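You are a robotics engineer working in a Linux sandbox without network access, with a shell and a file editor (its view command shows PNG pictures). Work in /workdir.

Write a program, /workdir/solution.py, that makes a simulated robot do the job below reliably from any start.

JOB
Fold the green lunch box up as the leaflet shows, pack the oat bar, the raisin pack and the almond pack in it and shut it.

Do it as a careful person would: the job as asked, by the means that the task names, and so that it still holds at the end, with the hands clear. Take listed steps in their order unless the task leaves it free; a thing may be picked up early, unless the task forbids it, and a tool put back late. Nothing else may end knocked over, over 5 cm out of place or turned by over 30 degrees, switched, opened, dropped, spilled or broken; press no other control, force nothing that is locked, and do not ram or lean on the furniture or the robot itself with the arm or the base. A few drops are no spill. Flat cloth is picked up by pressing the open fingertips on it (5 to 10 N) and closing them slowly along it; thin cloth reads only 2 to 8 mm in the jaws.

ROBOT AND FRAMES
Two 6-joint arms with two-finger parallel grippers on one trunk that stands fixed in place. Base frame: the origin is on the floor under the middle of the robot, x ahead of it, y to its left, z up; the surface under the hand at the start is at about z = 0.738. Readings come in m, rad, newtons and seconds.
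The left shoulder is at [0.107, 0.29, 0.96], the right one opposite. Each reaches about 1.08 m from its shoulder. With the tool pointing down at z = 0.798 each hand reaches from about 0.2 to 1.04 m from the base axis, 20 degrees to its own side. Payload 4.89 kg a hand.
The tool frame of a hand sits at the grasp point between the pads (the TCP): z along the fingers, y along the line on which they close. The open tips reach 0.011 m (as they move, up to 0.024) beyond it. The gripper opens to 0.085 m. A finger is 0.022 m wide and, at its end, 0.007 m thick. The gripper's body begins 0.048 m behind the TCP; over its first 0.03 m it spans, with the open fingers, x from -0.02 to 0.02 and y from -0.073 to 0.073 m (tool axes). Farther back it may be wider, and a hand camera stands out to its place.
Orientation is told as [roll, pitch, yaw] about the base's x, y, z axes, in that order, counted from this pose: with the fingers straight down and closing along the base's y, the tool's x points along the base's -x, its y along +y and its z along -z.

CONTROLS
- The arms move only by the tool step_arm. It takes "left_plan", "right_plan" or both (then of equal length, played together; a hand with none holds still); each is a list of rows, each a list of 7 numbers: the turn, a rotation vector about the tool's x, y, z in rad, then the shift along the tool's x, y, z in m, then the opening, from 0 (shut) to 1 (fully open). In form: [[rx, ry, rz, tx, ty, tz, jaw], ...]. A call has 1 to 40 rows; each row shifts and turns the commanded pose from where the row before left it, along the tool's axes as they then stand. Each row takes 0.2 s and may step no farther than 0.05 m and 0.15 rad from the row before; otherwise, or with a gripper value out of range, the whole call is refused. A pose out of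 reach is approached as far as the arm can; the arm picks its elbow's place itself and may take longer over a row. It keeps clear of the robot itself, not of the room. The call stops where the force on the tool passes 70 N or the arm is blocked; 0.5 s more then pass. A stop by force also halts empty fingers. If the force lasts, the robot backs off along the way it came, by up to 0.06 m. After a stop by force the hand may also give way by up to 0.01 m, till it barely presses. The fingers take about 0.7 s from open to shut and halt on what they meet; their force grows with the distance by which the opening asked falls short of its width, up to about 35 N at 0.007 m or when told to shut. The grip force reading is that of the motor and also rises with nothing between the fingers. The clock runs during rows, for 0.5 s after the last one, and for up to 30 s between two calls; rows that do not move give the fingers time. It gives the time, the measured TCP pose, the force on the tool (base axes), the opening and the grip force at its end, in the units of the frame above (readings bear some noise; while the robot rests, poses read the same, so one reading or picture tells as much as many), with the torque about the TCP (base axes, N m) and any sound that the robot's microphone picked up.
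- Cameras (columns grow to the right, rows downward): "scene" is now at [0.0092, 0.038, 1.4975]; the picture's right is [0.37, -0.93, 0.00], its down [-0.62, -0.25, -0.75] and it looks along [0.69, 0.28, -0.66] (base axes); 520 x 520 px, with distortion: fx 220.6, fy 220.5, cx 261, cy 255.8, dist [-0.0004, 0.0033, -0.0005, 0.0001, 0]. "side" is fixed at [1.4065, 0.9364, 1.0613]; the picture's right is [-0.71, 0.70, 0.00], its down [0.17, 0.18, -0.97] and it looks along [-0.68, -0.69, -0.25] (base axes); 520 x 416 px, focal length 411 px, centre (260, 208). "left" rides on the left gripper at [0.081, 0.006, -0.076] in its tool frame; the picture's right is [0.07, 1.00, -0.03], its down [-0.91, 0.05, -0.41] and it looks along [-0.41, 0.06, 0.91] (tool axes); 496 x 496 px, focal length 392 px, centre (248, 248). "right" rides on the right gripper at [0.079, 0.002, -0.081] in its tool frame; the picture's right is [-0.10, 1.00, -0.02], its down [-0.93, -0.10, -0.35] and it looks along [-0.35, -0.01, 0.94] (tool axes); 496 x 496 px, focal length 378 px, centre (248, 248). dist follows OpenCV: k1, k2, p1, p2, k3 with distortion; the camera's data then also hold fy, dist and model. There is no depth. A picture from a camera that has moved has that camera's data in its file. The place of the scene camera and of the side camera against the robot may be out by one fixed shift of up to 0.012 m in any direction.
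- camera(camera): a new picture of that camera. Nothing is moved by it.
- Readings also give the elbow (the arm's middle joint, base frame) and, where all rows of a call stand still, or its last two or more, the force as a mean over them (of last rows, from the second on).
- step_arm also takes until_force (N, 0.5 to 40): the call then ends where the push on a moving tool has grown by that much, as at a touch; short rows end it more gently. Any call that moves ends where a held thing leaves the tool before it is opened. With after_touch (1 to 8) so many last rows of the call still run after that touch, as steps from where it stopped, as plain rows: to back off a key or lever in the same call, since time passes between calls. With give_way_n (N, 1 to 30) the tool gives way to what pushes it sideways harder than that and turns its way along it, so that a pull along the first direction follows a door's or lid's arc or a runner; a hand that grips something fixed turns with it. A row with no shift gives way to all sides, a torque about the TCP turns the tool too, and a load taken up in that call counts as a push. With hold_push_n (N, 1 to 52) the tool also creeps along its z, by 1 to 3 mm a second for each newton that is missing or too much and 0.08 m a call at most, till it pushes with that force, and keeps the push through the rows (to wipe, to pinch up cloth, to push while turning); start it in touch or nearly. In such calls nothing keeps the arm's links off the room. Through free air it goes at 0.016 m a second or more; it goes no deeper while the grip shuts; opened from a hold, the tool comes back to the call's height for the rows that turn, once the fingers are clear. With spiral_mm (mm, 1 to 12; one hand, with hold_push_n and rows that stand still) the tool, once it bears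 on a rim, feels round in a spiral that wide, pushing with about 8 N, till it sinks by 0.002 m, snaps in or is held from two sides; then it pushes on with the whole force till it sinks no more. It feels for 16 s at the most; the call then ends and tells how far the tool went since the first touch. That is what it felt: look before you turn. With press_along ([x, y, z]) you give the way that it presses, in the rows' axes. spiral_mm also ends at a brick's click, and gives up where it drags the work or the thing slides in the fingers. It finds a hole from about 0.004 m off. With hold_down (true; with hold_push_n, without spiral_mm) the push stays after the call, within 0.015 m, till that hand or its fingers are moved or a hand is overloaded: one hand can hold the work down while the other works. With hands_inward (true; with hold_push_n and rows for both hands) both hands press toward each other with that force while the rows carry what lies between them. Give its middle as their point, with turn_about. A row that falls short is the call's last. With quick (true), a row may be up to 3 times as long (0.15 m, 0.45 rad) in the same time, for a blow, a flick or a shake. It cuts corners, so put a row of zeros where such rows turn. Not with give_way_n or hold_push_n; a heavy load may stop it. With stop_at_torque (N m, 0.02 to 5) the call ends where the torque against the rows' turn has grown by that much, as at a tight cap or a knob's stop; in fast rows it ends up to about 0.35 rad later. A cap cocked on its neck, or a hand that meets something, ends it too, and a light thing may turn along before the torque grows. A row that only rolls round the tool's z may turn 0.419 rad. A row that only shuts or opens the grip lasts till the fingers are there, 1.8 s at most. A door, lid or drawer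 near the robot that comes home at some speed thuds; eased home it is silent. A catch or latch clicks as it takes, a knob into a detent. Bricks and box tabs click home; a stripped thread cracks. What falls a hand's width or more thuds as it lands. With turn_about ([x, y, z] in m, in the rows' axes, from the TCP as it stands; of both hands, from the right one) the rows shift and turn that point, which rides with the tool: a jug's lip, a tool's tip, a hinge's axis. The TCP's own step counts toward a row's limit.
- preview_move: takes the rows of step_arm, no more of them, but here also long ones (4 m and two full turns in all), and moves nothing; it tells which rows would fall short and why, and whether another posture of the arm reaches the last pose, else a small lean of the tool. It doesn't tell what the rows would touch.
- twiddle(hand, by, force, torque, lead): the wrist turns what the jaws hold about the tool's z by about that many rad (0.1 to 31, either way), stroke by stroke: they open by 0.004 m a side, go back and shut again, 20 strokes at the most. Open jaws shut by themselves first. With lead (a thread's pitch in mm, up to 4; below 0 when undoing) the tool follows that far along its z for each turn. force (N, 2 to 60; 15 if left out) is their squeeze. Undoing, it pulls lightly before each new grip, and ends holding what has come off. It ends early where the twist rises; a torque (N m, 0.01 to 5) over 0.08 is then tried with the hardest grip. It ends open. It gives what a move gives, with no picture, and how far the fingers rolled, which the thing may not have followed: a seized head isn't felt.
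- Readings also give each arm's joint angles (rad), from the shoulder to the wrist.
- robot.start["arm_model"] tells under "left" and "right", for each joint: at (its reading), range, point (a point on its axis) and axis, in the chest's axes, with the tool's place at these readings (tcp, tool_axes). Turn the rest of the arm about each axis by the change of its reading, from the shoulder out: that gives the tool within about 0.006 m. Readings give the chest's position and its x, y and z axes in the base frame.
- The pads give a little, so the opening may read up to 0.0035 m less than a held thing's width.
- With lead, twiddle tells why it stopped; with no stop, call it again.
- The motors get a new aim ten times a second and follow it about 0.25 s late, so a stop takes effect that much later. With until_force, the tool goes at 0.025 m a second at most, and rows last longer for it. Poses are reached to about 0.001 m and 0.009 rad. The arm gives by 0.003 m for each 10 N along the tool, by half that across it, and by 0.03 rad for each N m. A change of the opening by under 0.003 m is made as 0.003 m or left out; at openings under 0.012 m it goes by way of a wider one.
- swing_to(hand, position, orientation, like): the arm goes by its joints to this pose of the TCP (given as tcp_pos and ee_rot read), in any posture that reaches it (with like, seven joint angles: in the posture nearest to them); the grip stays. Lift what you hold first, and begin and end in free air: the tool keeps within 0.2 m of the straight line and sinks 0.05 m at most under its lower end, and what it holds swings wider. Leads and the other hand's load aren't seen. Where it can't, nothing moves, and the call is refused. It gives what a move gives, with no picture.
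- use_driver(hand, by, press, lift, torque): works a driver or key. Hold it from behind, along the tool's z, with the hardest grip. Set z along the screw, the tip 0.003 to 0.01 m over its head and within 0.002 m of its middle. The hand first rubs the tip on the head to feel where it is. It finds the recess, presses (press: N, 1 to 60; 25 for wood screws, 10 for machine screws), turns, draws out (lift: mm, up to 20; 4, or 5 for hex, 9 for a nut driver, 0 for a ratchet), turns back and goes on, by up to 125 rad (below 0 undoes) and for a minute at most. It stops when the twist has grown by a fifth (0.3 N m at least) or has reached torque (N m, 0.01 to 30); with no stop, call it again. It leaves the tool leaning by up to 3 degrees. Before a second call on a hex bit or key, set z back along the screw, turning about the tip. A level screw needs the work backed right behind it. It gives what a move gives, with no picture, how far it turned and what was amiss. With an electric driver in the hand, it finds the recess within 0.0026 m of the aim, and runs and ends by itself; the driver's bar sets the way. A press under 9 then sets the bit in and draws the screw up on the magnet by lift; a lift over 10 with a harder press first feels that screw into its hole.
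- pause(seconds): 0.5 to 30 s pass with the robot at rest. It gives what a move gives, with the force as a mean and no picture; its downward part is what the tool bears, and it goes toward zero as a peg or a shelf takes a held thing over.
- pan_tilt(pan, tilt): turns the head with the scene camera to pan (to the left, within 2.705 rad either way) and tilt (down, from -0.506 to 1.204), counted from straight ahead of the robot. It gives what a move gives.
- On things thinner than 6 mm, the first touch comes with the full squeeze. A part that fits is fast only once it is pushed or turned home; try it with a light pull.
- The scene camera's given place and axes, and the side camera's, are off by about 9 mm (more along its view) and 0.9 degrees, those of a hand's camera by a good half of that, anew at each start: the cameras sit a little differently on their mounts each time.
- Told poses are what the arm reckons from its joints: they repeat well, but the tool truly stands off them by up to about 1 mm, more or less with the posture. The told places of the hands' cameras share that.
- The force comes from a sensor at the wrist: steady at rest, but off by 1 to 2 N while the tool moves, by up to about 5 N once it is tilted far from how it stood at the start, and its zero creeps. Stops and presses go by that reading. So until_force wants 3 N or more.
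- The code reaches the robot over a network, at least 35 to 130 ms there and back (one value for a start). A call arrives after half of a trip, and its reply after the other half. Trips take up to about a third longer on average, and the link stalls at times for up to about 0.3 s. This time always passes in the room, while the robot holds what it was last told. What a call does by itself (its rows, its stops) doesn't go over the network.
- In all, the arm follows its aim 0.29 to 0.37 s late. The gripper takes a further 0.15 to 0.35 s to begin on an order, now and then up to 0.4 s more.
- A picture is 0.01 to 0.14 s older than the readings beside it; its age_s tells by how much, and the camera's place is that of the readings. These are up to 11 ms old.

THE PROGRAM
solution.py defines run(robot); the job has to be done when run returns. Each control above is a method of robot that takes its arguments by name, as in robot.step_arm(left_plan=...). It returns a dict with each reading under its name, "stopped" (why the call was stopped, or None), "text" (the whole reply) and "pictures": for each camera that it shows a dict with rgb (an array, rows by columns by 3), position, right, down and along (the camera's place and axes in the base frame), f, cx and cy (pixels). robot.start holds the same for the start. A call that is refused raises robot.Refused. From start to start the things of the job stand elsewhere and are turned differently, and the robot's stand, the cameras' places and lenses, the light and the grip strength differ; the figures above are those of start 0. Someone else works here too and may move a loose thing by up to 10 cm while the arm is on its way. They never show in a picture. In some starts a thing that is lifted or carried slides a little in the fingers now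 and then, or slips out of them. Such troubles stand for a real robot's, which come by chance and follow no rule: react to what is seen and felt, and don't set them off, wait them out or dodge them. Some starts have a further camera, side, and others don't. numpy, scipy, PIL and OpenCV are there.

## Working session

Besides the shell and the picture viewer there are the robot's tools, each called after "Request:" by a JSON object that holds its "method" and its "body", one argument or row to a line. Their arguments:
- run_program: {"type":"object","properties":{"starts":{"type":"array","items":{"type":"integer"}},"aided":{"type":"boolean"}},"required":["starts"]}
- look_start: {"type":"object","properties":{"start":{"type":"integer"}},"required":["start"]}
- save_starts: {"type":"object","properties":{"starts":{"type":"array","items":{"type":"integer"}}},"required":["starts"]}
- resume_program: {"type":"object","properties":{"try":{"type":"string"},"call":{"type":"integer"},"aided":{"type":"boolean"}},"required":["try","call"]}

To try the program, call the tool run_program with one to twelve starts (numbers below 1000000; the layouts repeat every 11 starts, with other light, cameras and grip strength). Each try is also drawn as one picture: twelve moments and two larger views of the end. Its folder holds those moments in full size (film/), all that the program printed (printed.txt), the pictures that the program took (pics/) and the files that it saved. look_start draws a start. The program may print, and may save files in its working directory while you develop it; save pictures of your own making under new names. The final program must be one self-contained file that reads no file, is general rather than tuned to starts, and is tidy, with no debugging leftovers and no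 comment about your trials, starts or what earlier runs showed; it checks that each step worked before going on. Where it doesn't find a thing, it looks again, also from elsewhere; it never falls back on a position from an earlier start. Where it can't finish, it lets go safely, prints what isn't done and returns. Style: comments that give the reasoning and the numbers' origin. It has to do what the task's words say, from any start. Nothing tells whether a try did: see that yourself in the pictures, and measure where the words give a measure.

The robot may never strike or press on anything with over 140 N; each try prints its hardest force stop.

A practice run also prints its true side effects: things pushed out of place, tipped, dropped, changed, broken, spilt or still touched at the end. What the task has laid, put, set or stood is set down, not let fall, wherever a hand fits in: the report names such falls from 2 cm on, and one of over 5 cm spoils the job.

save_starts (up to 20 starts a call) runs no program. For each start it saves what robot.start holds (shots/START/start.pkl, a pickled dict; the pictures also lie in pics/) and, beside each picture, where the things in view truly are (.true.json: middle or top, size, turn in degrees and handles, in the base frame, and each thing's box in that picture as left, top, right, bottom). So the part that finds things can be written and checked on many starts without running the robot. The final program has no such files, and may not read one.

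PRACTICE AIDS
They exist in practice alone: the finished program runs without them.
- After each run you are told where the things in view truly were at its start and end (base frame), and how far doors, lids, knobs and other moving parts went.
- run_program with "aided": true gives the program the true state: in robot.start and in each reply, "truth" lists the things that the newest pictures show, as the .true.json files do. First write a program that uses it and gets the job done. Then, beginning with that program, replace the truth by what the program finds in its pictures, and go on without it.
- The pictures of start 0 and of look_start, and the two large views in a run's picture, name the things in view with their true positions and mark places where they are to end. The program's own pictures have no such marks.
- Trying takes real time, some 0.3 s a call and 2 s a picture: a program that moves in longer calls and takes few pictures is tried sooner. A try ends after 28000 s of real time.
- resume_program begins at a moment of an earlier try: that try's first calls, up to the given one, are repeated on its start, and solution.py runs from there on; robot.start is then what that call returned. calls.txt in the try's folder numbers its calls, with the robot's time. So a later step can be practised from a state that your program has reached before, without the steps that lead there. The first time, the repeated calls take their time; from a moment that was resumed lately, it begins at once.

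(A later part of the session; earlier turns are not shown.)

```bash
cd /workdir && cat src/70_bench.py src/80_fold.py
```

```text
# ---------------------------------------------------------------- moving about and looking

DOWN = np.diag([-1.0, 1, -1])          # fingers down, camera toward the robot
LEVEL = 370                            # the hands cross the table this high, above all that stands on it


def heading(pose):
    return Frame(R=pose.R @ DOWN).yaw


class Bench:
    """The robot at its table, and what it knows of the things there."""

    def __init__(self, robot):
        self.arms = Arms(robot)
        self.eyes, self.room = Eyes(robot, self.arms), Room(robot.start)
        self.height = 738          # the task's figure, good to 10 mm, till the blank has been touched
        self.box, self.snacks = None, {}

    def within_reach(self, hand, pose):
        inward = unit((self.room.shoulders[hand] - pose.p) * [1, 1, 0])
        while self.room.reach(hand, pose.p, pose.R) < 5:
            pose = pose.moved(5 * inward)
        return pose

    def way_to(self, hand, pose):
        """Up, across and down to a pose. The wrist can't turn all round, so wide turns go by the mean heading."""
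        start = self.arms.aim[hand]
        way = [end.above(self.height + LEVEL) for end in (start, pose)]
        if abs(heading(start) - heading(pose)) > 120:
            way.insert(1, Frame((way[0].p + way[1].p) / 2, turn(Z, (heading(start) + heading(pose)) / 2) @ DOWN))
        # The hand follows late and so cuts corners: each corner is given twice.
        return [self.within_reach(hand, corner) for corner in way for _ in range(2)] + [pose] * 2

    def travel(self, hand, pose):
        self.arms.move(hand, self.way_to(hand, pose), step=45)

    def rest(self, hand):
        """Out of the other arm's way altogether."""
        pose = Frame([420, -350 * hand, self.height + LEVEL], DOWN, OPEN)
        if np.linalg.norm(self.arms.aim[hand].p - pose.p) > 20:
            self.travel(hand, pose)

    def camera_pose(self, hand, eye, target, camera=-X):
        return self.within_reach(hand, self.eyes.pose(hand, eye, target, camera))

    def shoot(self, hand, *shot):
        """A picture by one hand, while the other rests."""
        self.rest(-hand)
        self.travel(hand, self.camera_pose(hand, *shot))
        return self.eyes.view(hand)

    def shoot_both(self, poses):
        self.arms.move_together({hand: self.way_to(hand, pose) for hand, pose in poses.items()}, step=45)
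        return [self.eyes.view(hand) for hand in poses]

    def survey(self):
        """Views of the whole table from 540 mm up, some 120 mm apart, so that the wood looks alike in neighbours."""
        near = [(x, y, 120, 1) for x, y in ((400, 70), (480, 160), (390, 240), (470, 330))]
        far = [(x, y, 230, 1.4) for x, y in ((590, 300), (660, 200), (600, 100))]
        return [self.shoot(hand, (x, -hand * y, self.height + 540), (x + ahead, -hand * y * outward, self.height))
                for hand in HANDS for x, y, ahead, outward in near + far]

    def lookout(self, hand, number=0):
        """Poses from which a hand sees the box: from its side, from the front corner, and two more from other
        distances and turns, which tell a camera's shift from its tilt."""
        place = self.box.place
        eye, target, camera = np.multiply([((190, 110, 420), (0, 30, 40), (1, 0, 0)),
                                           ((190, -170, 420), (0, 30, 40), (1, -2, 0)),
                                           ((150, 20, 540), (0, 60, 0), (0, -1, 0)),
                                           ((150, -40, 260), (130, 20, 0), (0, -1, 0))][number], [hand, 1, 1])
        return self.camera_pose(hand, place(eye), place(target), place.R @ camera)

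    def look(self, expected=None, calibrate=False):
        """Measure the box from four sides. `expected` has the angles that the last step should have left."""
        for hand in HANDS:
            if hand * self.box.place.inverse()(self.arms.aim[hand].p)[0] < 60:          # first back to its own side
                self.travel(hand, self.lookout(hand))
        views = [view for number in range(4 if calibrate else 2)
                 for view in self.shoot_both({hand: self.lookout(hand, number) for hand in HANDS})]
        bent = [name for name, angle in self.box.angles.items() if angle]
        box, quality = fit_box(views, self.box, bent, expected, calibrate)
        if quality < 0.75:
            raise Setback("the box isn't where or how it should be")
        self.box = box

    def arrive(self, hand, pose):
        """Travel to a pose at the box, and see on the way that nobody has moved the box since the last look."""
        pose = self.box.place @ pose
        self.travel(hand, pose.back(100).opened(OPEN))
        box, _ = fit_box([self.eyes.view(hand)], self.box)
        shift = self.box.place.inverse() @ box.place
        if np.linalg.norm(shift.p) > 8 or abs(shift.yaw) > 4:
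            raise Setback("the box has been moved")
        self.arms.move(hand, [pose.back(60)] * 3 + [pose], step=20)


# ---------------------------------------------------------------- folding

def slide_blank(bench, goal):
    """Drag the blank under open fingertips. It lags by a fifth of the way, so it goes in stages. It turns with the
    fingers only while it slides, by a degree in 8 mm at best: so they add small circles where the way is too short."""
    arms = bench.arms
    for attempt in range(12):
        place = bench.box.place
        rest = place.inverse() @ goal
        way, swing = np.linalg.norm(rest.p), abs(rest.yaw)
        if way + 4 * swing < 20 + 3 * attempt:
            return
        share = 1.15 / np.ceil((way + 4 * swing) / 190)
        stage = [between(place, goal, part) for part in np.linspace(0, share, 36)]
        phases = np.linspace(0, 360 * np.ceil(max(0, 8 * swing - way) * share / 63), 36)
        grip = tip(CARD * Z, camera=-stage[18].R[0], jaw=OPEN)
        hand = max(HANDS, key=lambda hand: bench.room.spare_at(stage, {hand: [grip]}).min())
        bench.rest(-hand)
        with suppress(Setback):
            bench.arrive(hand, grip.back(10))
            grip = grip.back(-8)          # the arm gives 0.5 mm a newton, and the drag wants 12 N or more
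            arms.move(hand, [place @ grip], step=5)
            arms.move(hand, [(step @ grip).moved(10 * (turn(Z, phase) @ X - X)) for step, phase in zip(stage, phases)])
        eyes = [stage[-1]([0, 60, 480]) + [x, -hand * y, 0] for x, y in ((-200, 120), (-120, -60))]
        views = [bench.shoot(hand, eye, stage[-1]([0, 60, 0])) for eye in eyes]
        bench.box, _ = max((fit_box(views, Box(guess)) for guess in (place, stage[29])), key=lambda fit: fit[1])
    raise Setback("the blank doesn't slide to its place")


@contextmanager
def other_hand_works(bench, hand):
    """However the work ends, this hand leaves the box before the holding hand does."""
    try:
        yield
    except Setback:
        bench.arms.move(hand, [bench.arms.aim[hand].back(70)], step=10)
        raise
    finally:
        bench.travel(hand, bench.lookout(hand))


@contextmanager
def holding(bench, hand, hold):
    """Press the box on the table. The arm gives sideways too as it presses, which would use up some of the
    friction, so the hand is then shifted (1 mm for 5 N) till only the preload is left of that force."""
    arms, place = bench.arms, bench.box.place
    bench.arrive(hand, hold.pose.back(12))
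    arms.move(hand, [place @ hold.pose], step=6)
    try:
        arms.press(hand, hold.force)
        sideways = arms.read(hand, "force") * [1, 1, 0] + place.R @ hold.preload
        arms.press(hand, hold.force, [arms.aim[hand].moved(sideways / 5)] * 3)
        with other_hand_works(bench, -hand):
            yield
    finally:
        arms.ease(hand)
        arms.move(hand, [arms.aim[hand].back(90)])


@contextmanager
def pinching(bench, hand, pinch):
    arms = bench.arms
    bench.arrive(hand, pinch[0])
    try:
        arms.move(hand, [bench.box.place @ pose for pose in pinch])
        with other_hand_works(bench, -hand):
            yield
    finally:
        arms.move(hand, [arms.aim[hand].opened(28)] * 4 + [arms.aim[hand].opened(28).back(90)])


def play(bench, hand, stroke, travel=True):
    """Do a stroke at the box as it was last seen."""
    if travel:
        bench.travel(hand, bench.box.place @ stroke[0])
    for moving, part in groupby(stroke, lambda item: isinstance(item, Frame)):
        if moving:
            bench.arms.move(hand, [bench.box.place @ pose for pose in part])
        else:
            bench.arms.wait(sum(part))


def lift(bench, hand, edge):
    """The finger has to slide along the very table, or it would ride over the edge: so it feels for the table."""
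    arms, place = bench.arms, bench.box.place
    beside = place @ pad(edge, edge.length + 8, 0, 5)
    bench.travel(hand, beside.moved(8 * Z))
    touched = arms.touch(hand, beside.moved(-6 * Z))
    if not touched:
        raise Setback("no table beside the card")
    down = (touched.p[2] - beside.p[2] - 1.3) * Z
    stroke = [pose.moved(down) for pose in lift_stroke(edge)]
    arms.move(hand, [beside.moved(down)] + [place @ stroke[0]] * 3, step=3)
    play(bench, hand, stroke, travel=False)


def step(bench, what, action, expected, done=None):
    """Act and look till the step is done: by default, till no panel is over 12 degrees short of its angle."""
    for attempt in range(5):
        if done() if done else all(bench.box.angles[name] > angle - 12 for name, angle in expected.items()):
            return
        if attempt < 4:
            try:
                action(attempt)
            except Setback as setback:
                print(f"{what}: {setback}")
            bench.look(expected)
    raise Setback(f"could not {what}")


def handier(bench, work):
    return max(HANDS, key=lambda hand: bench.room.spare_at([bench.box.place], work(hand))[0])


def edge_height(bench, panel):
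    """How high the underside of a panel's free edge stands over the table."""
    return folded(bench.box.angles)[panel](corners(panel, 0))[:, 2].max()


def fold_long_walls(bench):
    back, front = ("wall", BACK), ("wall", FRONT)

    def lift_flap(_):
        hand = handier(bench, back_work)
        with holding(bench, -hand, lid_hold(-hand)):
            lift(bench, hand, flap_edge(hand))

    def bend_back(_):
        hand = handier(bench, back_work)
        with holding(bench, -hand, side_hold(-hand)):
            play(bench, hand, back_stroke(hand))

    def push_back(attempt):
        hand = handier(bench, push_work)
        with holding(bench, -hand, side_hold(-hand)):
            play(bench, hand, push_stroke(hand, min(60, bench.box.angles[back] - 5), 156, 30 + 30 * attempt))

    def lift_front(_):
        hand = handier(bench, front_work)
        with holding(bench, -hand, floor_hold(-hand)):
            lift(bench, hand, front_edge(hand))

    def bend_front(_):
        hand = handier(bench, front_work)
        with holding(bench, -hand, floor_hold(-hand)):
            play(bench, hand, front_stroke(hand, np.clip(bench.box.angles[front] - 8, 18, 50)))

    step(bench, "lift the flap", lift_flap, {"flap": 25}, lambda: edge_height(bench, "flap") > 14)
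    step(bench, "bend the back wall up", bend_back, {back: 70, "lid": 8}, lambda: bench.box.angles[back] > 50)
    step(bench, "set the back wall upright", push_back, {back: 90})
    step(bench, "lift the front wall", lift_front, {front: 28}, lambda: edge_height(bench, front) > 16)
    step(bench, "set the front wall upright", bend_front, {front: 86})


def fold_ears(bench):
    for hand in HANDS:
        ears = {("ear", hand, end): 90 for end in (BACK, FRONT)}

        def open_ears():          # from 70 degrees on, the side wall pushes an ear the rest of the way
            return [ear for ear in ears if bench.box.angles[ear] < 70]

        def bend(_):
            with pinching(bench, -hand, front_pinch(-hand)):
                for _, _, end in open_ears():
                    play(bench, hand, ear_stroke(hand, end))

        step(bench, f"fold the {HANDS[hand]} ears in", bend, ears, lambda: not open_ears())


def raise_sides(bench):
    for hand in HANDS:
        outer, rim, inner = ((part, hand) for part in ("outer", "rim", "inner"))

        def lift_side(_):
            with holding(bench, -hand, middle_hold(-hand)):
                lift(bench, hand, side_edge(hand))

        def bend(_):
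            with holding(bench, -hand, middle_hold(-hand)):
                play(bench, hand, side_stroke(hand))

        step(bench, f"lift the {HANDS[hand]} side", lift_side, {rim: 7, inner: 17}, lambda: edge_height(bench, inner) > 14)
        step(bench, f"raise the {HANDS[hand]} side", bend, {outer: 45}, lambda: bench.box.angles[outer] > 30)


def roll_sides(bench):
    arms = bench.arms
    first = handier(bench, lambda hand: {hand: push_stroke(hand, 55, 96, 0)})
    for hand in (first, -first):
        def roll(_):
            with pinching(bench, -hand, front_pinch(-hand)):
                if hand == first:
                    play(bench, hand, push_stroke(hand, 55, 96, 0))
                clicks = arms.clicks
                play(bench, hand, roll_stroke(hand) + [on_rim(hand, -10, 90)] * 3 + [on_rim(hand, -10, 66)])
                for height in (48, 44, 40):
                    arms.move(hand, [bench.box.place @ on_rim(hand, -10, height)] * 3, step=2)
                    if arms.clicks >= clicks + 2:
                        break

        step(bench, f"roll the {HANDS[hand]} side in", roll, {(part, hand): 90 for part in ("outer", "rim", "inner")})


def fold_lid(bench):
    for hand in HANDS:
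        def bend_wing(attempt):
            with pinching(bench, -hand, side_pinch(-hand)):
                play(bench, hand, wing_stroke(hand, 1 + 8 * attempt))

        wing = ("wing", hand)
        step(bench, f"fold the {HANDS[hand]} wing", bend_wing, {wing: 95}, lambda: bench.box.angles[wing] > 89)

    def bend_flap(_):
        hand = handier(bench, lid_work)
        with pinching(bench, -hand, side_pinch(-hand)):
            play(bench, hand, flap_stroke(hand, bench.box.angles["lid"], bench.box.angles["flap"]))

    def lean_back(attempt):
        hand = handier(bench, lid_work)
        edge = on_flap(bench.box.angles["lid"], bench.box.angles["flap"], 49.4)
        with pinching(bench, -hand, side_pinch(-hand)):
            play(bench, hand, open_stroke(edge, -38 - 8 * attempt))

    step(bench, "fold the flap", bend_flap, {"flap": 62})
    step(bench, "lean the lid back", lean_back, {"lid": -18}, lambda: bench.box.angles["lid"] < -12)


def shut_lid(bench):
    def tuck(_):
        hand = handier(bench, lid_work)
        with holding(bench, -hand, rim_hold(-hand)):
            play(bench, hand, tuck_stroke(hand, bench.box.angles["lid"]))
            bench.arms.move(hand, [bench.arms.aim[hand].moved(-5 * Z)] * 3, step=2)

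    step(bench, "shut the lid", tuck, {"lid": 90, "flap": 90}, lambda: bench.box.angles["lid"] > 86)
```

```bash
cd /workdir && cat src/85_snacks.py src/90_run.py; cat dev/mk.sh dev/hook.py dev/lg.sh; cat dev/test_plan.py
```

```text
# ---------------------------------------------------------------- handling the snacks

def snack_outline(name, sighting):
    half = np.array([SNACKS[name].length, SNACKS[name].width, 0]) * sighting.scale / 2
    return sighting.place(half * [(1, 1, 0), (1, -1, 0), (-1, -1, 0), (-1, 1, 0)])


def spot_snack(bench, name, views):
    """The best sighting of a snack on the table, anywhere in these views."""
    best = None
    for view in views:
        eye, along = view.camera.p, view.camera.R[:, 2]
        sighting = find_snack(view, name, eye + along * (bench.height + SNACK_HEIGHT - eye[2]) / along[2], 380)
        if sighting and (not best or sighting.score > best.score):
            best = sighting
        if best and best.score > 0.9:
            break
    return best


def sight_in_box(bench, name, hand):
    """Look for a snack in the open box, on its floor or on another snack."""
    box = bench.box.place
    view = bench.shoot(hand, box([15 * hand, -70, 370]), box([0, 0, 0]), -box.R[:, 1])
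    sightings = [find_snack(view, name, box(Z * (CARD + layer * SNACK_HEIGHT)), 70) for layer in (1, 2)]
    return min(filter(None, sightings), key=lambda sighting: abs(sighting.scale - bench.snacks[name].scale), default=None)


def sight_snack(bench, name):
    """Look at a snack where it was last seen, else from higher up, else over the whole table."""
    near = bench.snacks[name].place.p
    hand = min(HANDS, key=lambda hand: np.linalg.norm(near - bench.room.shoulders[hand]))
    inward = (bench.room.shoulders[hand] - near) * [1, 1, 0]
    sighting = sight_in_box(bench, name, hand) if any(bench.box.angles.values()) and packed(bench, name) else None
    for distance in (380, 500):
        eye = near + distance * tilt(inward, np.interp(np.linalg.norm(inward), [700, 1050], [10, 40]))
        sighting = sighting or find_snack(bench.shoot(hand, eye, near, inward), name, near, distance / 2)
    sighting = sighting or spot_snack(bench, name, bench.survey())
    if not sighting:
        raise Setback(f"the {name} is lost")
    bench.snacks[name] = sighting


def grip_on(lean):
    """The hand on a snack, in the snack's frame: across it, 9 mm down its sides, and leaning toward its -x."""
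    return tip(-9 * Z, tilt(-X, lean), -X, 40).opened(None)


def ways_round(place):
    """The snack's frame either way round, as far as the wrist (175 degrees from the arm's plane) can follow."""
    return [way for way in (place, place @ Frame(R=turn(Z, 180))) if abs(way.yaw) < 125]


def pick(bench, name, hand, place, lean):
    """Take hold of a snack; gives its frame."""
    arms, grip = bench.arms, grip_on(lean).opened(OPEN)
    bench.rest(-hand)
    bench.travel(hand, place @ grip.back(70))
    sighting = find_snack(bench.eyes.view(hand), name, place.p, 40)
    if not sighting:
        raise Setback(f"the {name} has been moved")
    seen = min(ways_round(sighting.place), key=lambda way: abs((place.inverse() @ way).yaw))
    if abs((place.inverse() @ seen).yaw) > 15:
        raise Setback(f"the {name} has been turned")
    width = SNACKS[name].width * sighting.scale
    grip = seen @ grip.opened(width + 26)
    arms.move(hand, [grip.back(30)] * 2)
    if arms.touch(hand, grip, 5):
        raise Setback(f"the fingers met something over the {name}")
    arms.move(hand, [grip.opened(width + 6)])
    for jaw in span(width + 2, width - 10, by=3):
        arms.move(hand, [grip.opened(jaw)] * 2)
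        if arms.read(hand, "grasp_force") > 6:
            return seen
    raise Setback(f"the fingers shut without the {name}")


def set_down(bench, hand, pose):
    """Lower the snack till it bears on something, and let it go."""
    arms = bench.arms
    arms.touch(hand, pose.moved(-4 * Z))
    pose = arms.aim[hand].opened(arms.width(hand) + 10)
    arms.move(hand, [pose] * 3 + [pose.back(30)], step=10)


def slide_way(*places):
    """The snack carried low through these places: 24 mm clear the other snacks, and a slip does no harm."""
    return [between(start, goal, part).moved(24 * Z) for start, goal in zip(places, places[1:])
            for part in np.linspace(0, 1, 6)]


def carry(bench, name, hand, place, lean, way):
    """Pick a snack up, take it along a way of its own frames and set it down at the last."""
    grip = grip_on(lean)
    place = pick(bench, name, hand, place, lean)
    try:
        bench.arms.move(hand, [place.moved(24 * Z) @ grip] * 2 + [step @ grip for step in way[1:-1]], step=16, carrying=True)
        set_down(bench, hand, way[-1] @ grip)
    finally:
        last = bench.arms.aim[hand] @ grip.inverse()
        bench.snacks[name] = bench.snacks[name]._replace(place=Frame([*last.p[:2], place.p[2]]))


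def drag_snack(bench, name, hand, goal):
    """Draw a snack that can't be gripped where it lies under the fingertips. Leaning them away reaches farther."""
    arms, top = bench.arms, bench.snacks[name].place.p
    inward = (bench.room.shoulders[hand] - top) * [1, 1, 0]
    poses = [tip(top + Z * 7 * np.sin(np.radians(lean)), tilt(inward, lean), side * np.cross(Z, inward))
             for lean in range(0, 61, 5) for side in (-1, 1)]
    pose = max((pose for pose in poses if abs(heading(pose)) < 150),
               key=lambda pose: min(bench.room.spare(hand, pose.p, pose.R), 12))
    shift = (goal - top) * min(1, 180 / np.linalg.norm(goal - top))
    bench.rest(-hand)
    bench.travel(hand, pose.back(60).moved(40 * Z).opened(OPEN))
    sighting = find_snack(bench.eyes.view(hand), name, top, 30)
    if not sighting or np.linalg.norm(sighting.place.p - top) > 12:
        raise Setback(f"the {name} has been moved")
    arms.move(hand, [pose.back(60).moved(40 * Z)] * 3 + [pose.moved(12 * Z)], step=20)
    touched = arms.touch(hand, pose.moved(-7 * Z))
    if not touched:
        raise Setback(f"the fingers missed the {name}")
    pose = touched.moved(-2.5 * Z)          # 5 N, which food bears without a dent
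    arms.move(hand, [pose] * 2 + [pose.moved(shift)] * 2, step=12)
    bench.snacks[name] = sighting._replace(place=Frame(top + shift))


def shift_snack(bench, name, outlines, yaw):
    """Move a snack to, or toward, the nearest spot that is well clear of these outlines and all else."""
    room, table, grip = bench.room, bench.room.table, grip_on(0)
    spots = np.array([(x, y, bench.height + SNACK_HEIGHT) for x in range(330, 960, 15) for y in range(-600, 601, 15)])
    goals = [Frame(spot, turn(Z, yaw)) for spot in spots]
    others = [snack_outline(other, sighting) for other, sighting in bench.snacks.items() if other != name]
    free = np.min([table.at(table.to_edge, spots) - 50, table.at(table.distances(others), spots) - 70,
                   table.at(table.distances(outlines), spots) - 65], 0)
    options = []
    for hand in HANDS:
        there = np.minimum(free, room.spare_at(goals, {hand: [grip]}) - 30).clip(None, 35)
        for place in ways_round(bench.snacks[name].place):
            here = room.spare_at([place], {hand: [grip]})[0]
            merit = there + min(here, 15) - 0.03 * np.linalg.norm(spots - place.p, axis=1) - 0.02 * abs(place.yaw - yaw)
            options.append((merit.max(), here, hand, place, goals[merit.argmax()]))
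    _, here, hand, place, goal = max(options, key=lambda option: option[0])
    if here > 0:
        carry(bench, name, hand, place, 0, slide_way(place, goal) + [goal])
    else:
        drag_snack(bench, name, hand, goal.p)


def handle_snack(bench, name, what, action, done):
    for attempt in range(9):
        if done():
            return
        if attempt < 8:
            try:
                action()
            except Setback as setback:
                print(f"{what}: {setback}")
            sight_snack(bench, name)
    raise Setback(f"could not {what}")


def clear_snacks(bench, places, margin):
    """Set those snacks aside that lie within the margin of the flat blank at any of these places."""
    table, outlines = bench.room.table, [panel for place in places for panel in footprint(place)]
    distances = table.distances(outlines)
    for name in SNACKS:
        handle_snack(bench, name, f"set the {name} aside", lambda: shift_snack(bench, name, outlines, places[-1].yaw + 90),
                     lambda: table.at(distances, snack_outline(name, bench.snacks[name])).min() > margin)


# ---------------------------------------------------------------- packing

def packed(bench, name):
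    x, y, _ = np.abs(bench.box.place.inverse()(bench.snacks[name].place.p))
    return x < 80 and y < 50


def berth(bench, name, side):
    """Where a snack that comes from this side goes (box frame), and how the hand leans on it. The two packs lie
    side by side, a finger apart, and are rolled inward so that the knuckles clear the side walls. The bar is too long
    to join them and goes on top, slanting so that the hand passes between the wing and the front wall."""
    if name == "oat bar":
        return Frame([-8 * side, 3, CARD + 2 * SNACK_HEIGHT], turn(Z, 90 + 60 * side)), 13
    for other in SNACKS:
        if other != name and packed(bench, other):
            side = -np.sign(bench.box.place.inverse()(bench.snacks[other].place.p)[0])
    x = SNACKS[name].width * bench.snacks[name].scale / 2 + 10
    return Frame([x * side, 2, CARD + SNACK_HEIGHT + 3], turn(Y, -10 * side) @ turn(Z, 90)), 22


def pack_snack(bench, name):
    """Carry a snack low round the box to its front corner, over the wall there and in from under the flap."""
    room, box = bench.room, bench.box.place
    outline = [box([(-93, -56, 0), (93, -56, 0), (93, 105, 0), (-93, 105, 0)])]          # with the lid leant back
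    room.to_box = room.table.distances(outline)
    x, y, z = box.inverse()(bench.snacks[name].place.p)
    side = 1 if x > 0 else -1
    goal, lean = berth(bench, name, side)
    gates = ([(np.clip(x, -180, 180), -135)] if y < -135 else
             [(180 * side, np.clip(y, -45, 260))] * bool(abs(x) < 180) + [(180 * side, -45)])
    gates = [Frame([*gate, z], turn(Z, goal.yaw)) for gate in gates]
    inside = [gates[-1].moved(72 * Z)] + [Frame([goal.p[0], y, z], goal.R) for y, z in ((-42, 88), (-5, 82), (1, 50))]
    options = []
    for hand in HANDS:
        for place in ways_round(bench.snacks[name].place):
            way = slide_way(place, *(box @ gate for gate in gates))
            spare = min(room.spare_at(way, {hand: [grip_on(lean)]}).min(), 135 - max(abs(step.yaw) for step in way))
            options.append((min(spare, 20) + 10 * (hand == side) - 0.05 * abs(place.yaw - way[-1].yaw), spare, hand, place, way))
    options = [option for option in options if option[1] > 5]
    if not options:
        return shift_snack(bench, name, outline, box.yaw + 90)
    _, _, hand, place, way = max(options, key=lambda option: option[0])
    carry(bench, name, hand, place, lean, way + [box @ step for step in inside for _ in range(2)] + [box @ goal])
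    pose = bench.arms.aim[hand]
    bench.arms.move(hand, [(box @ step @ grip_on(lean)).opened(pose.jaw) for step in inside[2:0:-1]])


def pack_snacks(bench):
    for name in SNACKS:
        sight_snack(bench, name)
        handle_snack(bench, name, f"pack the {name}", lambda: pack_snack(bench, name), lambda: packed(bench, name))
        bench.look()
    bench.room.to_box[:] = np.inf


# ---------------------------------------------------------------- the job

def take_stock(bench):
    """Find the blank, the table's height and extent, and the snacks."""
    views = bench.survey()
    blank = Table(views, bench.height).find_blank()
    if not blank:
        raise Setback("the blank is nowhere to be seen")
    probe = tip([*blank.place.p[:2], bench.height + CARD], camera=-X, jaw=OPEN)
    hand = max(HANDS, key=lambda hand: bench.room.reach(hand, probe.p, probe.R))
    bench.rest(-hand)
    bench.travel(hand, probe.back(30))
    touched = bench.arms.touch(hand, probe.back(-30))
    if not touched:
        raise Setback("the table isn't at its height")
    bench.height += touched.p[2] - probe.p[2]
    bench.room.table = table = Table(views, bench.height)
    blank = table.find_blank()
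    nearest = sorted(views, key=lambda view: np.linalg.norm(view.pixels(blank.place([0, 60, 0])) - view.K[:2, 2]))
    bench.box, _ = fit_box(nearest[:3], blank)
    for name in SNACKS:
        bench.snacks[name] = spot_snack(bench, name, views)
        if not bench.snacks[name]:
            raise Setback(f"the {name} is nowhere to be seen")
    table.find_top(footprint(bench.box.place) + [snack_outline(*snack) for snack in bench.snacks.items()])


def lay_out(bench):
    start = bench.box.place
    goal = choose_place(bench.room, start)
    clear_snacks(bench, [between(start, goal, part) for part in np.linspace(0, 1, 25)], 18)
    slide_blank(bench, goal)
    clear_snacks(bench, [bench.box.place], 35)
    bench.look(calibrate=True)


STEPS = [("look over the table", take_stock), ("lay the blank out", lay_out),
         ("fold the front and back wall up", fold_long_walls), ("fold the ears in", fold_ears),
         ("raise the side walls", raise_sides), ("roll the inner walls in", roll_sides),
         ("fold the lid's wings and flap", fold_lid), ("pack the snacks", pack_snacks), ("shut the lid", shut_lid)]


def run(robot):
    bench = Bench(robot)
    for number, (_, work) in enumerate(STEPS):
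        try:
            work(bench)
        except (Setback, robot.Refused) as reason:
            print(f"Giving up, as {reason}. Not done: {', '.join(what for what, _ in STEPS[number:])}.")
            break
    for hand in HANDS:
        bench.rest(hand)
#!/bin/bash
# no args: final program. Otherwise: with the dev hook and these options, e.g. mk.sh "truth=True,upto=3" [extra files]
cat /workdir/src/*.py > /workdir/solution.py
if [ $# -gt 0 ]; then cat /workdir/dev/hook.py >> /workdir/solution.py; echo "OPT.update($1)" >> /workdir/solution.py; shift; [ $# -gt 0 ] && cat "$@" >> /workdir/solution.py; fi
python3 -m py_compile /workdir/solution.py


# ======== dev hook
import pickle, time, sys, traceback, builtins
np.set_printoptions(precision=1, suppress=True, linewidth=200)
OPT = dict(truth=False, upto=99, state=None, verbose=False)
def log(*a): open('log.txt', 'a').write(' '.join(str(x) for x in a) + '\n')
def print(*a): log('!!', *a)
def tname(n):
    if isinstance(n, str): return {'lid': 'lid', 'flap': 'tuck flap'}[n]
    if n[0] == 'wall': return ('front', 'back')[n[1] > 0] + ' wall'
    return HANDS[n[1]] + ' ' + (('front', 'back')[n[2] > 0] + ' ear' if n[0] == 'ear' else dict(outer='outer wall', rim='wall top', inner='inner wall', wing='lid wing')[n[0]])
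def short(n): return ''.join(w[0] for w in tname(n).split())
class Spy:
    def __init__(s, robot):
        s.rb, s.T, s.n, s.fresh, s.t = robot, {}, 0, set(), 0; s.Refused = robot.Refused; s.start = robot.start; s.note(robot.start)
    def note(s, r):
        t = r.get('truth'); t = t['things'] if isinstance(t, dict) else t
        for x in t or []: s.T[x['name']] = x; s.fresh.add(x['name'])
        s.t = r.get('time', s.t)
    def __getattr__(s, k):
        def call(**kw):
            r = getattr(s.rb, k)(**kw); s.n += 1; s.note(r)
            ex = [l[:110] for l in r['text'].split('\n') if ('heard' in l or 'out of reach' in l or 'stopped' in l and 'until_force' not in kw and ('held thing' not in l or OPT['verbose']))]
            if ex: log('   >>', s.n, ex)
            return r
        return call
DUMP = []
_vi = View.__init__
def vi(s, p, hand, tool, errors):
    _vi(s, p, hand, tool, errors); s.raw = ({**{k: v for k, v in p.items() if k != 'rgb'}, 'png': cv2.imencode('.png', np.array(p['rgb']))[1]}, hand, (tool.p, tool.R))
View.__init__ = vi
def true_box(z):
    b = SPY.T.get('green lunch box')
    return b and Box(Frame([1000 * b['centre'][0], 1000 * b['centre'][1], z], turn(Z, b['yaw'])), {n: SPY.T.get('green lunch box ' + tname(n), {}).get('now', 0) if n != 'floor' else 0 for n in PANELS})
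def flatbox(b): return b and (b.place.p, b.place.yaw, b.angles)
_fit = fit_box
def fit_box(views, box, loose=(), expected=None, calibrate=False):
    t0 = time.process_time(); er = {h: (e.p, e.R) for h, e in views[0].errors.items()}
    b, q = _fit(views, box, loose, expected, calibrate); t = true_box(b.place.p[2])
    DUMP.append(dict(n=SPY.n, views=[v.raw for v in views], box=flatbox(box), loose=loose, expected=expected, calibrate=calibrate, errors=er, true=flatbox(t), got=flatbox(b), q=q))
    d = (t or box).place.inverse() @ b.place; m = box.place.inverse() @ b.place
    if len(views) > 3 or np.linalg.norm(d.p) > 6 or OPT['verbose']:
        ang = ' '.join(f"{short(n)}={b.angles[n]:.0f}" + (f"/{t.angles[n]:.0f}" if t else '') for n in PANELS if n != 'floor' and len(views) > 3 and (n in (expected or {}) or n[0] not in ('rim', 'inner') and (abs(b.angles[n] - (t or box).angles[n]) > 7 or abs(b.angles[n] - box.angles[n]) > 9)))
        log(f"{SPY.n} fit{len(views)} q{q:.2f} mv {m.p[0]:.0f},{m.p[1]:.0f},{m.yaw:.0f}" + (f" err {d.p[0]:.0f},{d.p[1]:.0f},{d.yaw:.0f}" if t else ''), ang)
    if OPT['truth'] and t and len(views) > 3:
        b = Box(b.place, {n: t.angles[n] if (n in loose or n in (expected or {})) else b.angles[n] for n in PANELS})
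    return b, q
_choose = choose_place
def choose_place(room, start):
    g = _choose(room, start); log('place', g.p, round(g.yaw), [[int(room.spare_at([g], w(h))[0]) for h in HANDS] for w in (side_work, back_work, push_work, front_work, lid_work)], SPY.T.get('green lunch box', {}).get('foot_top_z')); return g
_top = Table.find_top
def top(s, known):
    pickle.dump(dict(views=[v.raw for v in s.views], height=s.plane.p[2], known=known, box=flatbox(BENCH.box), start={k: SPY.start[k] for k in ('chest position', 'arm_model')}), open('survey.pkl', 'wb')); _top(s, known)
Table.find_top = top
_ss = sight_snack
def sight_snack(bench, name):
    _ss(bench, name); g = bench.snacks[name]; t = SPY.T.get(name); b = bench.box.place.inverse() @ g.place
    log(SPY.n, name[:3], 'box %.0f,%.0f,%.0f yaw %.0f s%.2f q%.2f' % (*b.p, b.yaw, g.scale, g.score), 'err %.0f,%.0f' % tuple(g.place.p[:2] - 1000 * np.array(t['centre'][:2])) + f" tilt {t['tilt']}" if t else '')
_pick = pick
def pick(bench, name, hand, place, lean):
    r = _pick(bench, name, hand, place, lean); a = bench.arms; log(SPY.n, 'pick', HANDS[hand], 'jaw %.1f w %.1f F %.0f' % (a.aim[hand].jaw, a.width(hand), a.read(hand, 'grasp_force')), SPY.T.get(name, {}).get('size', '')); return r
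_bi = Bench.__init__
def bi(s, robot):
    global BENCH; BENCH = s; _bi(s, robot)
Bench.__init__ = bi
_run = run
def run(robot):
    global SPY; SPY = Spy(robot); del STEPS[OPT['upto']:]; t0 = time.time()
    try: _run(SPY)
    except Exception: log(traceback.format_exc()[-900:])
    finally: pickle.dump(DUMP, open('fits.pkl', 'wb')); log('end', SPY.n, 'calls', SPY.t, 's; real', int(time.time() - t0), 'cpu', int(time.process_time()))
#!/bin/bash
# logs of the last run_program call (optionally only these starts)
N=$(ls /workdir/runs | sort -V | tail -1 | cut -d_ -f1)
if [ $# -gt 0 ]; then L=""; for s in "$@"; do L="$L /workdir/runs/${N}_start$s"; done; else L=$(ls -d /workdir/runs/${N}_* | sort -V); fi
for R in $L; do echo "== $(basename $R)"; cat $R/log.txt; done
exec(open('/workdir/dev/load.py').read()); T=[]
for f in sys.argv[1:]:
    D=pickle.load(open(f+'/survey.pkl','rb')); V=mkviews(D['views']); tb=Table(V,D['height']); box=mkbox(D['box']); t=time.time()
    tb.find_top(D['known']); room=Room(D['start']); room.table=tb
    try: g=choose_place(room,box.place)
    except Setback as e: print(e); g=box.place
    print(f.split('_')[-1],g.p[:2],round(g.yaw),'%.0fs'%(time.time()-t),*[w.__name__[:-5]+str([int(room.spare_at([g],w(h))[0]) for h in HANDS]) for w in(side_work,back_work,push_work,front_work,lid_work)])
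    col=(sum(tb.flat(v,np.exp(v.log))*m[...,None] for v,m in zip(V,tb.seen))/np.maximum(sum(tb.seen),1)[...,None]).clip(0,255).astype('uint8')[...,::-1].copy()
    for m,c in((tb.to_edge>0,(255,255,0)),(tb.to_obstacle==0,(0,0,255)),(tb.distances(footprint(g))<3,(0,255,255))): cv2.drawContours(col,cv2.findContours(np.uint8(m),1,1)[0],-1,c,2)
    T.append(cv2.putText(cv2.resize(col.transpose(1,0,2)[::-1,::-1][:,40:-80],None,fx=.5,fy=.5,interpolation=cv2.INTER_AREA),f.split('_')[-1],(3,14),0,.5,(0,255,255)))
while len(T)%4:T.append(T[0]*0)
cv2.imwrite('/tmp/o.png',np.vstack([np.hstack(T[i:i+4]) for i in range(0,len(T),4)]))
```

```bash
cd /workdir; cat dev/load.py; ls runs | tail -8; time python3 dev/test_plan.py runs/03[89]_*
```

```text
import sys,glob,time,pickle
for f in sorted(glob.glob('/workdir/src/*.py')): exec(open(f).read())
np.set_printoptions(precision=1,suppress=True,linewidth=200)
h_=open('/workdir/dev/hook.py').read(); exec(h_[h_.index('def tname'):h_.index('class Spy')])
def mkviews(raws,er=None):
    er={h:Frame(*e) for h,e in er.items()} if er else {h:Frame() for h in HANDS}
    return [View({**p,'rgb':cv2.imdecode(p['png'],1)},h,Frame(*t),er) for p,h,t in raws]
def mkbox(b): return Box(Frame(b[0],turn(Z,b[1])),b[2])
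034_start8
034_start9
037_start1
038_start1
039_start0
039_start2
039_start3
039_start8
start1 [530.  30.] -90 3s side[69, 115] back[48, 20] push[68, 45] front[239, 284] lid[193, 161]
start0 [560. -15.] -100 2s side[132, 115] back[-23, 35] push[-11, 76] front[277, 294] lid[137, 173]
start2 [ 530. -195.] -70 3s side[115, 82] back[-55, 65] push[-40, 43] front[194, 113] lid[84, 197]
start3 [ 440. -255.] -50 2s side[148, 52] back[-19, 6] push[39, 74] front[122, 30] lid[113, 104]
start8 [500.  30.] -70 2s side[19, 107] back[81, 0] push[-50, 3] front[274, 212] lid[192, 166]
real	0m15.783s
user	0m15.802s
sys	0m0.773s
```

```bash
cd /workdir && nproc; free -g; ls dev; ls shots | tr '\n' ' '
```

```text
2
               total        used        free      shared  buff/cache   available
Mem:               3           0           3           0           0           3
Swap:              0           0           0
exp.py
exp_ears.py
exp_lid.py
exp_tray.py
exp_tuck.py
exp_walls.py
geo.py
hook.py
kin.py
lay.py
lg.sh
load.py
mk.sh
mont.py
ortho.py
survey_exp.py
test_fit.py
test_plan.py
test_snack.py
xlib.py
0 1 10 11 12 13 14 15 16 17 18 19 2 20 21 22 23 24 25 26 27 28 29 3 30 31 32 33 34 35 36 37 38 39 4 40 41 42 43 44 45 46 47 48 49 5 50 52 57 58 59 6 61 63 68 69 7 70 72 74 79 8 80 81 83 85 9 90 91 92 94 
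```

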